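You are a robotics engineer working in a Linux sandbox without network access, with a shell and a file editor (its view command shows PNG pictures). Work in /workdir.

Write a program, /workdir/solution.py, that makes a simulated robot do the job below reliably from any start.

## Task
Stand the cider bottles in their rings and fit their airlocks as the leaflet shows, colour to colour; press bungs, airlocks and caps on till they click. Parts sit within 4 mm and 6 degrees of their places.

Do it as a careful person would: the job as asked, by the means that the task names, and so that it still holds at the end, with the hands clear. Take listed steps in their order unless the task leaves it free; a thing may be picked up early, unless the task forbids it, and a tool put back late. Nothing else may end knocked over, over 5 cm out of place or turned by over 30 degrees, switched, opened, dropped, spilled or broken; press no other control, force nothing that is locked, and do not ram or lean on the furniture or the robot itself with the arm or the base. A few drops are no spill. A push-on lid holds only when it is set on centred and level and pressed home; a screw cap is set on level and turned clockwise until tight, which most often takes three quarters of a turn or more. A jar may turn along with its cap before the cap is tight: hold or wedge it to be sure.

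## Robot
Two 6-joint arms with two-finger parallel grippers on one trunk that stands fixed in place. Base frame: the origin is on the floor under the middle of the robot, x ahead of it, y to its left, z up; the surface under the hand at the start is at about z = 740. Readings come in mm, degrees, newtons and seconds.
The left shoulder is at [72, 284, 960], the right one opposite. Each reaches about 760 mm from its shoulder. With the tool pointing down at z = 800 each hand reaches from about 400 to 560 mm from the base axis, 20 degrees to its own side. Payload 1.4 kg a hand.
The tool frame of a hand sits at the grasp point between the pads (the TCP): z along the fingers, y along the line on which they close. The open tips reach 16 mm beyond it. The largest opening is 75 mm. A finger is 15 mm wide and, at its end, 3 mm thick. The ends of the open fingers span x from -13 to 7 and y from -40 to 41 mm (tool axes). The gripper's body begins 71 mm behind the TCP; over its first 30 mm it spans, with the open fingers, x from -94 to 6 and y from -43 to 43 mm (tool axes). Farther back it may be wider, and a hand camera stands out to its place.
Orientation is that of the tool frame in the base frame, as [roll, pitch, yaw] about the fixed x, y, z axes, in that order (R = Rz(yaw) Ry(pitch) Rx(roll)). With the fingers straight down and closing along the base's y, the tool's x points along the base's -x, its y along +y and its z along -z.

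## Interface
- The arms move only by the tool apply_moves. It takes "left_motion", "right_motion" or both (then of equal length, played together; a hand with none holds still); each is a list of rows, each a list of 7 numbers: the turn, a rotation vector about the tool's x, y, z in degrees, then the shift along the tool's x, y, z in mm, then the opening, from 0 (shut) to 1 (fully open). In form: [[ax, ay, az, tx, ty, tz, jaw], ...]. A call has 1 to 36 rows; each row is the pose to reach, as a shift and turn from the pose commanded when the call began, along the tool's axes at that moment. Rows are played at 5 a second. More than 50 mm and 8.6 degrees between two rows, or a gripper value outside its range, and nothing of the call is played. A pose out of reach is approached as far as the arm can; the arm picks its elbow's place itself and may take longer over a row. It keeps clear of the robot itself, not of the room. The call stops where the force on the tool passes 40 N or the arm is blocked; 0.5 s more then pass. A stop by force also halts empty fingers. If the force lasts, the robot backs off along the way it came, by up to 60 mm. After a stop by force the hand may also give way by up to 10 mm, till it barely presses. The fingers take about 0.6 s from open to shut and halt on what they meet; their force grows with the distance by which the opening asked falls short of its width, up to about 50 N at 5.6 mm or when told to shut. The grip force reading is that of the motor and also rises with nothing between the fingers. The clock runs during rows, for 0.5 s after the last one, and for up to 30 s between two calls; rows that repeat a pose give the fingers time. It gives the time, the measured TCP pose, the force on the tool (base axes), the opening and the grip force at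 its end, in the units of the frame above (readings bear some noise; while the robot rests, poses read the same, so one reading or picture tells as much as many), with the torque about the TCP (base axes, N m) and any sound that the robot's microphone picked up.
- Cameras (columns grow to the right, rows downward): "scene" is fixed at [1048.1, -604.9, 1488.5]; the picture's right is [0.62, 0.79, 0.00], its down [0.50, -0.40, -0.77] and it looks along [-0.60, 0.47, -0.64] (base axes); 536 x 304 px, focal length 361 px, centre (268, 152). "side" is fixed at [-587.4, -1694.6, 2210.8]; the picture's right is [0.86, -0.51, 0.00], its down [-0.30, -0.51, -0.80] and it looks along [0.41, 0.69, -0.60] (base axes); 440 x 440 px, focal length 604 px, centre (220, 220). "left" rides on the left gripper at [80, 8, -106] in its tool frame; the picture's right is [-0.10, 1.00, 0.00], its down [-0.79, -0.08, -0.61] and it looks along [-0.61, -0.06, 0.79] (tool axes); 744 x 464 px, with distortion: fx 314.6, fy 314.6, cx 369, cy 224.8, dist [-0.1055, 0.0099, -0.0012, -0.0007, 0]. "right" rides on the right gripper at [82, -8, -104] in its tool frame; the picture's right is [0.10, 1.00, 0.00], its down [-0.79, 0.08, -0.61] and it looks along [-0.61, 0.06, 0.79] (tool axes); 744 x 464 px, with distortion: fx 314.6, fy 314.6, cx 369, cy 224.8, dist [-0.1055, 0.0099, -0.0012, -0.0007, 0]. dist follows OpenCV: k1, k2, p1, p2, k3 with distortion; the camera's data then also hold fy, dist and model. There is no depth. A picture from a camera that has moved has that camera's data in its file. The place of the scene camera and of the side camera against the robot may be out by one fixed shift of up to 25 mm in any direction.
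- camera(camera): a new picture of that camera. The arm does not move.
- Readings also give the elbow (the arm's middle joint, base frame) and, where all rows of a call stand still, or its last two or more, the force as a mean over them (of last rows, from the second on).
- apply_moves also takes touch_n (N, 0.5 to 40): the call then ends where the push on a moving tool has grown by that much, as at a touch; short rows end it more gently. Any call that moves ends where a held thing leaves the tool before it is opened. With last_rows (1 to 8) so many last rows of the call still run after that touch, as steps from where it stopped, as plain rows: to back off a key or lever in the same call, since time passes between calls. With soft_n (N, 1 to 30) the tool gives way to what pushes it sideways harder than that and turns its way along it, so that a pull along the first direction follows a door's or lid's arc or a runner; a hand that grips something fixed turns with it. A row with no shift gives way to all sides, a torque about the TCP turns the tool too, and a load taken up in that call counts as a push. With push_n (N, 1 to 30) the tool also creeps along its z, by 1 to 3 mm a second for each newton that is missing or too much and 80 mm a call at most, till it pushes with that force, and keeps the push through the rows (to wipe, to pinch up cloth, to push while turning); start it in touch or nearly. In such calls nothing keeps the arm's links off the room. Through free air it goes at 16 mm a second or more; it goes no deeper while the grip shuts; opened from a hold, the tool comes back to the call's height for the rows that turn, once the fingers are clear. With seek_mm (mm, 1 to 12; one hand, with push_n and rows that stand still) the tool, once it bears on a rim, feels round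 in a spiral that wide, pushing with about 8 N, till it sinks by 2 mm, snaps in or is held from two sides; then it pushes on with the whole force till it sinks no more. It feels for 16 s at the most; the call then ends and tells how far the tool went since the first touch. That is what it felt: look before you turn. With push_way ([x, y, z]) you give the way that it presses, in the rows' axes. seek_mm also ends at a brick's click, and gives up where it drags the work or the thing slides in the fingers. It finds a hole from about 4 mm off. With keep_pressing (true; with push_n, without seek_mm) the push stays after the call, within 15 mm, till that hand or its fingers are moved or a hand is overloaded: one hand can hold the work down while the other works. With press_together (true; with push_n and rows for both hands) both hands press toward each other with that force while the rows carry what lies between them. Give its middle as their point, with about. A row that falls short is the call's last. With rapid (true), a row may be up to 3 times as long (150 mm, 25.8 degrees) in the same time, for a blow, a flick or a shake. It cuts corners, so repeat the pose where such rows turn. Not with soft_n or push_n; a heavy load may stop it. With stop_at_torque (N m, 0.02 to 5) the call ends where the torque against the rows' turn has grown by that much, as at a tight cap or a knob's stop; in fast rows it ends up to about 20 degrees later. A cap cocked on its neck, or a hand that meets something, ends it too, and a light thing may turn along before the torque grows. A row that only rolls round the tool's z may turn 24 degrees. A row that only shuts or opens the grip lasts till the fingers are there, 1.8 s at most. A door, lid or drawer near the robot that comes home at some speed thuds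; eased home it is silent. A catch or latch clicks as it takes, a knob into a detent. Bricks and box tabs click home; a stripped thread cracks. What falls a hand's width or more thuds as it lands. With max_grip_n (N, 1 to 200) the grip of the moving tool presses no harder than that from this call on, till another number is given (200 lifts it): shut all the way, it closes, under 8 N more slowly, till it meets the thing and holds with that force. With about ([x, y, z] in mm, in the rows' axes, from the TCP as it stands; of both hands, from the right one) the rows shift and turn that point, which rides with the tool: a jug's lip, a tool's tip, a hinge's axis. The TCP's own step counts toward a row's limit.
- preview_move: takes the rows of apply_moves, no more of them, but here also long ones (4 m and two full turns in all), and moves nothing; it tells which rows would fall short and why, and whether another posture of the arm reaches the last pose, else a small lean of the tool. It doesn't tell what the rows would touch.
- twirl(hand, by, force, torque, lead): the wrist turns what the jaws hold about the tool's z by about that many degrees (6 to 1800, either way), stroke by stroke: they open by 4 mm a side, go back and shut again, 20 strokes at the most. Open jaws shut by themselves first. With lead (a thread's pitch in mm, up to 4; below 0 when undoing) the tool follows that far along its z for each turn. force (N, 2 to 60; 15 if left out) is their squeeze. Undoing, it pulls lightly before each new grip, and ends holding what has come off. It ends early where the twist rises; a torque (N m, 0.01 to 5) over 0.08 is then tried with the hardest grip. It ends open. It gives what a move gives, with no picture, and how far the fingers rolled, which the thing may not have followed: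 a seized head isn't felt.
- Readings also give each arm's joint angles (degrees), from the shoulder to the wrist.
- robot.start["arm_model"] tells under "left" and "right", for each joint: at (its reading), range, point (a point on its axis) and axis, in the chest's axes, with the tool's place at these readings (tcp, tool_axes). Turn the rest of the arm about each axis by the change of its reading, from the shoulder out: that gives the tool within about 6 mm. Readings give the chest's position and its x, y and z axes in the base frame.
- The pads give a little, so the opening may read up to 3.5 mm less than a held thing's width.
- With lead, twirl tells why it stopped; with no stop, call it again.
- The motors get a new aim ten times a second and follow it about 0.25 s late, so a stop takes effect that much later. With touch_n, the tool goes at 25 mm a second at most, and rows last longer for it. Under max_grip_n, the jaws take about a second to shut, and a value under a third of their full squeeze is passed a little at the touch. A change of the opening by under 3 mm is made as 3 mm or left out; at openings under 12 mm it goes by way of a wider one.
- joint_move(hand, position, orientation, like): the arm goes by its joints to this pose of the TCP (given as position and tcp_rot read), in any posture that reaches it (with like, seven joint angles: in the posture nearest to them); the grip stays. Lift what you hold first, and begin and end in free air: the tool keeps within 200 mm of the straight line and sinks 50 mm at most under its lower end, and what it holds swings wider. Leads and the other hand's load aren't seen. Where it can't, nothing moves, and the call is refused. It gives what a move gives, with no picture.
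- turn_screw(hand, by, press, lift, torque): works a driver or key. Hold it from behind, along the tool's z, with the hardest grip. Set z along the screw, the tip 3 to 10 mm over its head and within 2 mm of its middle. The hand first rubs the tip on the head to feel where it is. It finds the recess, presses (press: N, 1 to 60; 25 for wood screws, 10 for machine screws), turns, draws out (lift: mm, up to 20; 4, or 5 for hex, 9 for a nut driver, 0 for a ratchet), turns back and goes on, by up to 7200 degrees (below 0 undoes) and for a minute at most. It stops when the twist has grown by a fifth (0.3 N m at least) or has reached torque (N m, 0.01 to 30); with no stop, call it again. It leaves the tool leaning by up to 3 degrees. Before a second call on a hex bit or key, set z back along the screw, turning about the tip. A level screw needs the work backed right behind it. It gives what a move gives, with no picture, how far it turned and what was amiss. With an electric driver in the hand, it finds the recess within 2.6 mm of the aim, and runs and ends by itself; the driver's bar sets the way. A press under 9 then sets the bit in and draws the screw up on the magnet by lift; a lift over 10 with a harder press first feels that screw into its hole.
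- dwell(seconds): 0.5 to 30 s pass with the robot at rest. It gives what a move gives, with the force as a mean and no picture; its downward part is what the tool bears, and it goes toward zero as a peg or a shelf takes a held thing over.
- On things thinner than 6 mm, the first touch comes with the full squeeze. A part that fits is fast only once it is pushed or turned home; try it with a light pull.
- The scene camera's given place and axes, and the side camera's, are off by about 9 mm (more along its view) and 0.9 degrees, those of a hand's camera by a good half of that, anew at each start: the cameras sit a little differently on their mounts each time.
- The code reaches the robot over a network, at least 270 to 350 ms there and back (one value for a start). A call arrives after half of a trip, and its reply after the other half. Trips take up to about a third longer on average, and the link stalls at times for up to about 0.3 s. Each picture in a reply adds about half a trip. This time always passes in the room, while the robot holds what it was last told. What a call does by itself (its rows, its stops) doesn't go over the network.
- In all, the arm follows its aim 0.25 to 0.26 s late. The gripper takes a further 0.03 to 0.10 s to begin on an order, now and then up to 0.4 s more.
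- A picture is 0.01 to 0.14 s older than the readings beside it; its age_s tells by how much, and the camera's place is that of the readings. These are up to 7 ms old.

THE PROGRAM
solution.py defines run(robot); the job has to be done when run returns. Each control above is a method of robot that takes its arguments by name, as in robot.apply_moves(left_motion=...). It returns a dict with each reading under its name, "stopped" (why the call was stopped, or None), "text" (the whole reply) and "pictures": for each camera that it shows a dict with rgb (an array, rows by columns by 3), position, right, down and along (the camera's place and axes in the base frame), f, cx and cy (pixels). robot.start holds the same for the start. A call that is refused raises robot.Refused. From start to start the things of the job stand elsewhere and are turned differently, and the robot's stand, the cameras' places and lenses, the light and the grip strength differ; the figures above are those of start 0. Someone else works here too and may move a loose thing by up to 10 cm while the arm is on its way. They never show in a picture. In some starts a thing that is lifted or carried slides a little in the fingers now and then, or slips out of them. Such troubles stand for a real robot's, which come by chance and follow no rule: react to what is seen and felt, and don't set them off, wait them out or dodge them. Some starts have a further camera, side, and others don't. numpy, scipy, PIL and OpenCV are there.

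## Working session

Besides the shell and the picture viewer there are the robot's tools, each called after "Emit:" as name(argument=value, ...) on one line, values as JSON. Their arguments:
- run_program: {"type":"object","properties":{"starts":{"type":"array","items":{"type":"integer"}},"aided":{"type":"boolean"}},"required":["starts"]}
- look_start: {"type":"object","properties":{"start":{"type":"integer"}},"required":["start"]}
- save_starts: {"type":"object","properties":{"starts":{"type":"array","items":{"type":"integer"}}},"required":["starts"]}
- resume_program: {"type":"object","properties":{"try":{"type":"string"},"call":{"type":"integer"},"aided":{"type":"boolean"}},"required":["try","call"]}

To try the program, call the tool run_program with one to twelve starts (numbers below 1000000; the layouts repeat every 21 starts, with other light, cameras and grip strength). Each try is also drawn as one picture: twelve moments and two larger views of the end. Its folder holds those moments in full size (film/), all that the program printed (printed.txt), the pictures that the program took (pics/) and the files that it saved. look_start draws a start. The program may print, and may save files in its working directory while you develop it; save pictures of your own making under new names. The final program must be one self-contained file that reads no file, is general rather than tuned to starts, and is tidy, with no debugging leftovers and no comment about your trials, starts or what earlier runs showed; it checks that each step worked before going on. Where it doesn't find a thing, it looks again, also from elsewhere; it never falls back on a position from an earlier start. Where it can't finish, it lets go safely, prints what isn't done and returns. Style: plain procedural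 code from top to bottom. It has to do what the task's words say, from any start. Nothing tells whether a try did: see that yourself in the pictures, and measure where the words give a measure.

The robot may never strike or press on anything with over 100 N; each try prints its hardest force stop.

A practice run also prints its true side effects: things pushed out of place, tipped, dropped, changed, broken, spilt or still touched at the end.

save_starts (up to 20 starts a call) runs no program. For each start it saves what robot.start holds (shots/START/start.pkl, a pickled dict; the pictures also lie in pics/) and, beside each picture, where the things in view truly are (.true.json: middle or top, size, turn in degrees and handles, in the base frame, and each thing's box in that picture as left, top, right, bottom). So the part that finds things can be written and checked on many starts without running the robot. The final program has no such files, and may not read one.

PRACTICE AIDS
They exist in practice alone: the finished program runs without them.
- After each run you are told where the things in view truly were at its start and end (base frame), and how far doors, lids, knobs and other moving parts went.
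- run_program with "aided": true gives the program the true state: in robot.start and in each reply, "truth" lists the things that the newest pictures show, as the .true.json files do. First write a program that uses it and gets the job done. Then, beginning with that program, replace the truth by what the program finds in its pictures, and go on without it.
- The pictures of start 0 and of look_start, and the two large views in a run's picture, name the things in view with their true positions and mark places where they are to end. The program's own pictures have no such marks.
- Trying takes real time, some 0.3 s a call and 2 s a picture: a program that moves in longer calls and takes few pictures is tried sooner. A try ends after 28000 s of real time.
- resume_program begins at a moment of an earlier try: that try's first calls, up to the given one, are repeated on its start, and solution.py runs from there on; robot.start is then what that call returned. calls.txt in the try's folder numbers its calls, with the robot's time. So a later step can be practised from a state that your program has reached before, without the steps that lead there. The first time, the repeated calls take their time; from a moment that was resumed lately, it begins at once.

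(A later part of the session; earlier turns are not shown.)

View /workdir/view/top.png

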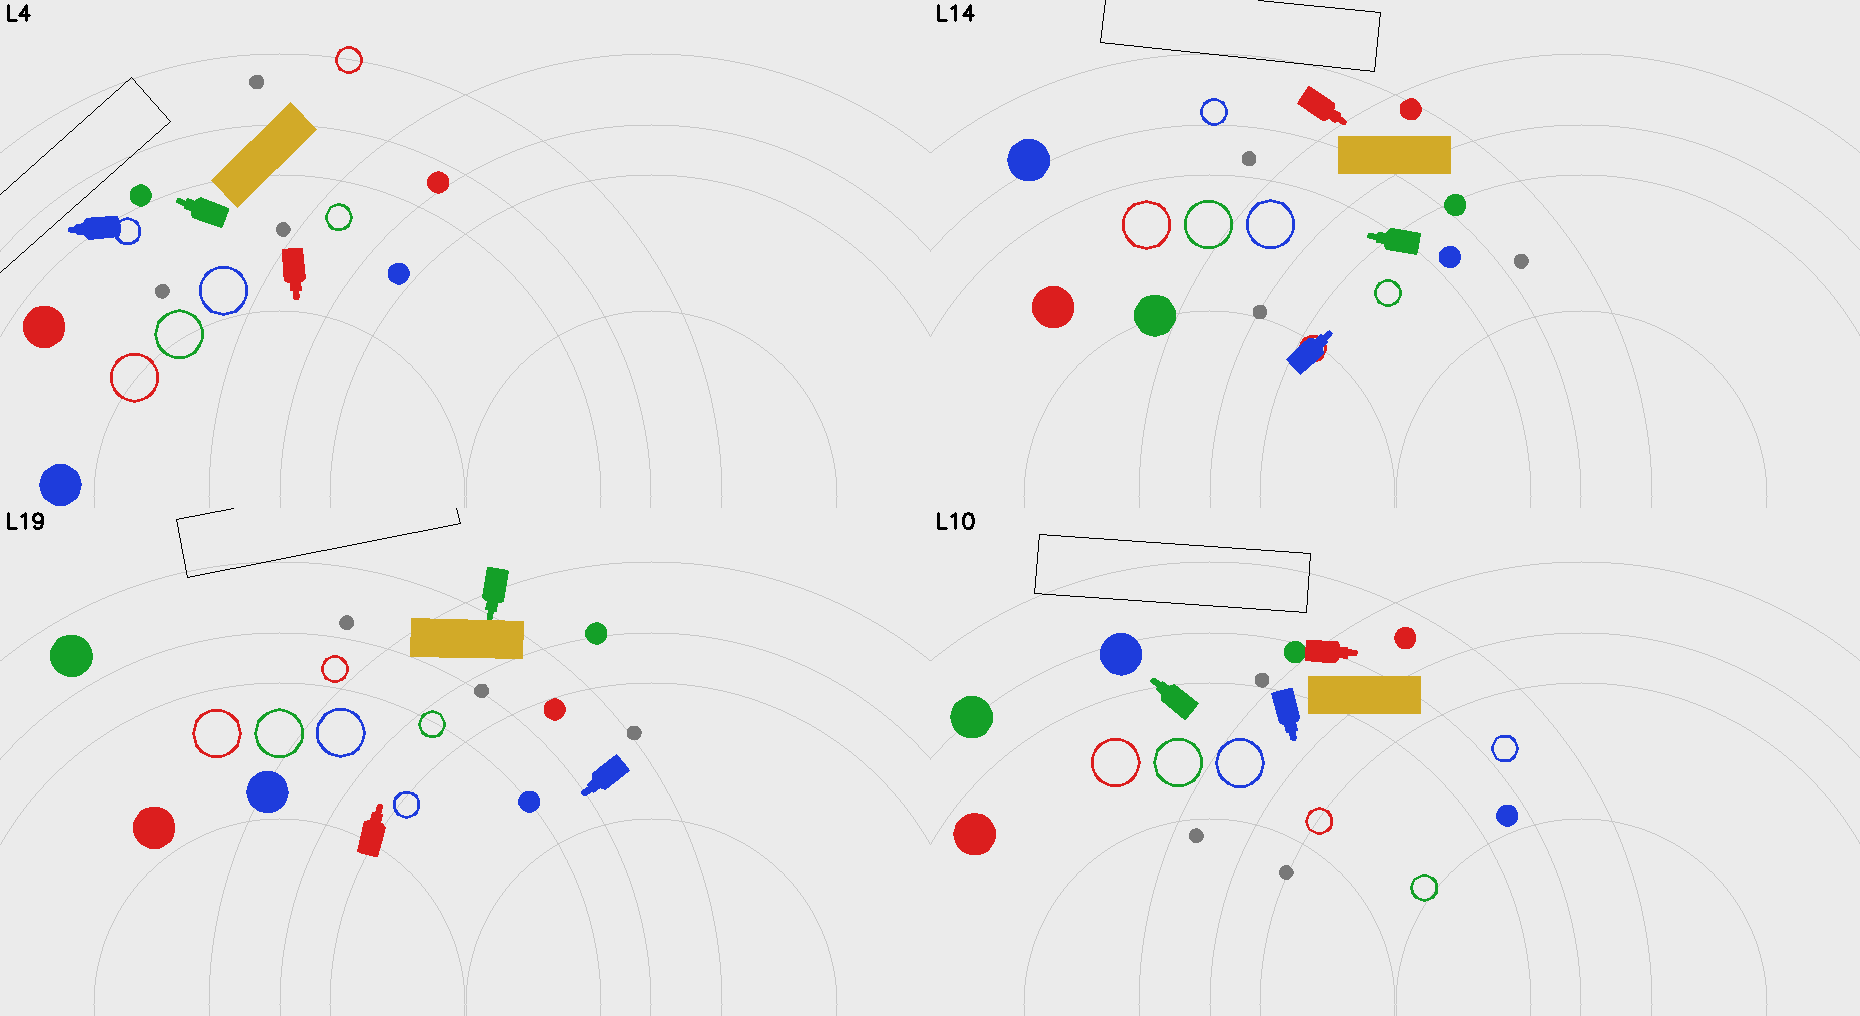

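```bash
cd /workdir && ls exp; cat exp/e11.py; cat t2.py; cat runs/013_start21/printed.txt | cut -c1-220 | head -40; ls runs/013_start21; sed -n 1,8p runs/013_start21/calls.txt | cut -c1-200
```

```text
base.py
cal.py
e1.py
e10.py
e11.py
e2.py
e3.py
e4.py
e5.py
e6.py
e7.py
e8.py
e9.py
def run(robot):
    begin(robot)
    def at(h,yaw,R,z,t,b=0,ro=0):
        s=SIDE[h]; a=s*yaw; return ik(h,np.array([60,300*s,z])+rz(a)@[R,0,0],tool(a+s*b,t,s*ro))[0]
    for h in sorted(SIDE,key=lambda h:pose(h)[0][1]*SIDE[h]):
        snap(h); qmove(h,at(h,20,250,1100,20))
    for h in SIDE:
        for v in ((45,260,1040,7),(0,260,1040,7),(-45,280,1040,8),(-40,420,1060,23),(-10,420,1060,23),(22,400,1060,21),(0,380,1040,24,-50,0),(-20,380,1040,24,50,0)):
            qmove(h,at(h,*v)); snap(h)
        qmove(h,at(h,20,250,1100,20)); snap(h)
    dump()
from off import *
def report(i,T,lim=3):
    s=f'{i:2d} '; A=[];B=[];names=[]
    for t in world.things:
        if not t.pose: s+=f' MISSING-{t.kind}-{t.colour}'; continue
        c=[p+R[:,2]*LENGTH.get(k,30)/2 for k,col,p,R in T if k==t.kind and col==t.colour]
        if c: A.append(middle_of(t)); B.append(min(c,key=lambda p:norm(p-A[-1]))); names.append(t)
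    A,B=np.array(A),np.array(B); raw=np.median(norm(A-B)); w=norm(A-B)<raw+15
    for _ in range(3):
        a,b=A[w].mean(0),B[w].mean(0); u,v=A[w]-a,B[w]-b; ang=np.degrees(np.arctan2(np.cross(u,v)[:,2].sum(),(u*v)[:,:2].sum()))
        e=norm((A-a)@turn(Z*ang).T+b-B); w=e<3*np.median(e)+1
    for t,x in zip(names,e):
        if x>lim or getattr(t,'support',9)<1: s+=f' {t.kind}-{t.colour[0]} e{x:.0f} s{getattr(t,"support",9):.1f}'
    return s+f' | raw {raw:.1f} med {np.median(e):.1f}'
if __name__=='__main__':
  for i in map(int,sys.argv[1:]):
    t0=time.time()
    L=util.survey(i); new_world(Record(start=L[0]['r'])); V=views_of(L)
    map_table(V); n=[]
    print(report(i,true_things(util.truth(i))),world.leaflet and ((world.leaflet[0][0]-world.leaflet[0][1]@[50,0,140])[:2].round(0),round(heading(world.leaflet[0][1][:,0])),world.leaflet[1][1].round()),'%.1fs'%(time.time()-t0),flush=True); pickle.dump((world.arms,world.things,world.cov,world.leaflet),open(f'maps/{i}.pkl','wb'))
at t 218.1 tcp [ 316.4 -223.8  776.6] lag [-0.3 -0.2  0.4] F [-1.0, 0.0, -1.5] w 74.4 0.0  ([316.0, -224.0, 762.0], 169.0, 0)
shut t 224.1 tcp [ 316.7 -224.   776.6] lag [ 0.  -0.4  0.4] F [-0.9, 1.2, 0.8] w 20.1 11.8  ([316.0, -224.0, 762.0], 169.0, 0)
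lift t 227.0 tcp [ 316.6 -225.2  836.6] lag [-0.2 -1.9  1.3] F [-1.1, -0.6, -0.1] w 20.1 11.8  ([317.0, -224.0, 822.0], 170.0, 0)
[ 5.59839106  1.16639456 13.53325992]
over t 237.7 tcp [ 501.7  -51.9 1027.4] lag [-0.8  1.2  0. ] F [-1.7, -0.9, -1.1] w 20.1 12.0  ([503.0, -49.0, 1014.0], -172.0, 4)
2 t 240.7 tcp [ 500.4  -54.  1026.1] lag [-0.5  0.9  1.8] F [-1.8, -1.4, -0.9] w 20.1 12.3  ([501.0, -51.0, 1013.0], -172.0, 4)
-5 t 243.0 tcp [ 499.8  -54.7 1017.8] lag [0.3 1.2 0. ] F [-1.1, 0.0, -0.8] w 20.1 12.3  ([501.0, -52.0, 1005.0], -172.0, 4)
-12 t 245.3 tcp [ 498.9  -54.4 1008.7] lag [ 0.7 -0.1  1.3] F [1.4, 0.2, 0.9] w 20.1 12.3  ([500.0, -52.0, 995.0], -172.0, 1)
-18 t 247.7 tcp [ 498.9  -54.6 1002.9] lag [ 1.4 -0.5 -0.8] F [1.7, 1.9, 0.9] w 20.1 11.7  ([500.0, -53.0, 989.0], -172.0, 1)
open t 250.2 tcp [ 498.5  -53.9 1003.4] lag [ 1.   0.2 -0.3] F [1.8, 1.3, 2.2] w 45.3 0.0  ([500.0, -51.0, 959.0], -165.0, 0)
done t 252.7 tcp [ 499.   -54.  1026.7] lag [ 1.1  1.2 -0.7] F [1.6, 1.4, 2.0] w 45.3 0.1  ([500.0, -51.0, 959.0], -165.0, 0)
at t 268.9 tcp [ 494.9 -594.   760.9] lag [ 0.4 -0.5  1.7] F [-0.3, 1.1, 0.6] w 75.0 0.0  ([495.0, -595.0, 747.0], 54.0, 0)
shut t 273.9 tcp [ 494.8 -594.4  760.8] lag [ 0.3 -0.9  1.6] F [0.5, -0.3, 0.0] w 39.4 13.9  ([495.0, -595.0, 747.0], 54.0, 0)
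lift t 276.8 tcp [ 493.9 -594.5  820. ] lag [ 0.2 -0.4 -0.6] F [0.9, -1.7, -0.8] w 39.4 13.7  ([495.0, -594.0, 806.0], 54.0, 0)
[ 6.63514854  1.01992454 12.30908507]
over t 289.6 tcp [ 500.8  -52.2 1015. ] lag [ 0.  -0.5  0.5] F [-4.6, -3.0, -1.3] w 39.4 13.8  ([503.0, -51.0, 1003.0], 117.0, 1)
3 t 292.5 tcp [ 499.   -52.4 1008.9] lag [-0.2  0.1  0.1] F [1.8, 0.6, 0.7] w 39.4 13.5  ([501.0, -51.0, 996.0], 117.0, 1)
-3 t 293.6 tcp [ 498.6  -51.8 1002.7] lag [-0.3  0.4 -0.2] F [1.0, -0.1, 2.1] w 39.4 13.3  ([501.0, -51.0, 991.0], 117.0, 1)
-6 t 294.6 tcp [ 499.1  -51.7 1000.4] lag [0.2 0.5 0.5] F [1.8, 1.1, 0.7] w 39.4 13.6  ([501.0, -51.0, 988.0], 117.0, 1)
-9 t 295.7 tcp [499.5 -52.6 996.8] lag [ 0.5 -0.4 -0.1] F [2.5, 0.6, 2.2] w 39.4 13.4  ([501.0, -51.0, 984.0], 117.0, 1)
-12 t 296.8 tcp [499.7 -52.1 995.8] lag [0.8 0.1 1.8] F [1.9, 1.9, 3.9] w 39.4 13.6  ([502.0, -51.0, 984.0], 117.0, 1)
open t 299.8 tcp [499.9 -52.1 996.1] lag [1.  0.1 2.1] F [0.2, -0.5, -0.8] w 75.0 0.0  ([502.0, -51.0, 984.0], 116.0, 0)
done t 302.3 tcp [ 500.2  -51.4 1024.4] lag [1.8 2.5 0.2] F [-1.5, -0.6, -1.5] w 75.0 0.1  ([502.0, -51.0, 984.0], 116.0, 0)
touch t 312.4 tcp [ 498.9  -51.  1007. ] lag [-0.4  1.5 -0.8] F [-2.9, -2.8, -1.9] w 8.1 0.2  ([502.0, -51.0, 984.0], 116.0, 0)
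F3 t 313.7 tcp [ 499.3  -52.2 1006.6] lag [3.7 2.5 3. ] F [2.4, 2.0, 5.3] w 8.1 0.4  ([502.0, -51.0, 984.0], 116.0, 0)
F6 t 315.0 tcp [ 498.6  -52.1 1005.4] lag [7.  4.  5.9] F [-2.4, -2.6, 2.7] w 8.1 0.1  ([502.0, -51.0, 984.0], 116.0, 0)
F9 t 316.3 tcp [ 498.1  -51.1 1004.7] lag [10.   6.4  9.2] F [-2.6, -1.3, 4.8] w 8.1 0.3  ([501.0, -51.0, 984.0], 116.0, 0)
F12 t 317.7 tcp [ 497.4  -51.3 1003.9] lag [12.6  8.4 12.3] F [-2.4, -1.6, 7.5] w 8.1 0.0  ([501.0, -51.0, 984.0], 116.0, 0)
F15 t 318.9 tcp [ 498.1  -52.  1003.4] lag [16.1  9.7 15.6] F [-2.5, -2.0, 10.3] w 8.1 0.1  ([502.0, -50.0, 984.0], 116.0, 0)
F18 t 320.3 tcp [ 497.4  -52.6 1001.7] lag [18.7 10.6 17.6] F [-1.0, -0.9, 12.9] w 8.1 0.1  ([501.0, -51.0, 983.0], 116.0, 0) heard:snap
unload t 322.8 tcp [ 500.   -51.9 1009. ] lag [0.7 0.5 1.2] F [-0.6, 0.4, 0.1] w 8.1 0.1  ([501.0, -51.0, 983.0], 116.0, 0)
end t 327.5 tcp [ 498.6  -53.4 1016.8] lag [ 0.2  1.2 -0.7] F [2.0, 0.2, 0.1] w 75.0 0.0  ([501.0, -51.0, 983.0], 116.0, 0)
calls.pkl
calls.txt
film
film.png
log.pkl
pics
printed.txt
solution.py
1 3.7 s apply_moves
2 7.8 s apply_moves
3 9.1 s apply_moves
4 9.4 s camera
5 11.3 s apply_moves
6 12.5 s apply_moves
7 12.8 s camera
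8 15.3 s apply_moves
```

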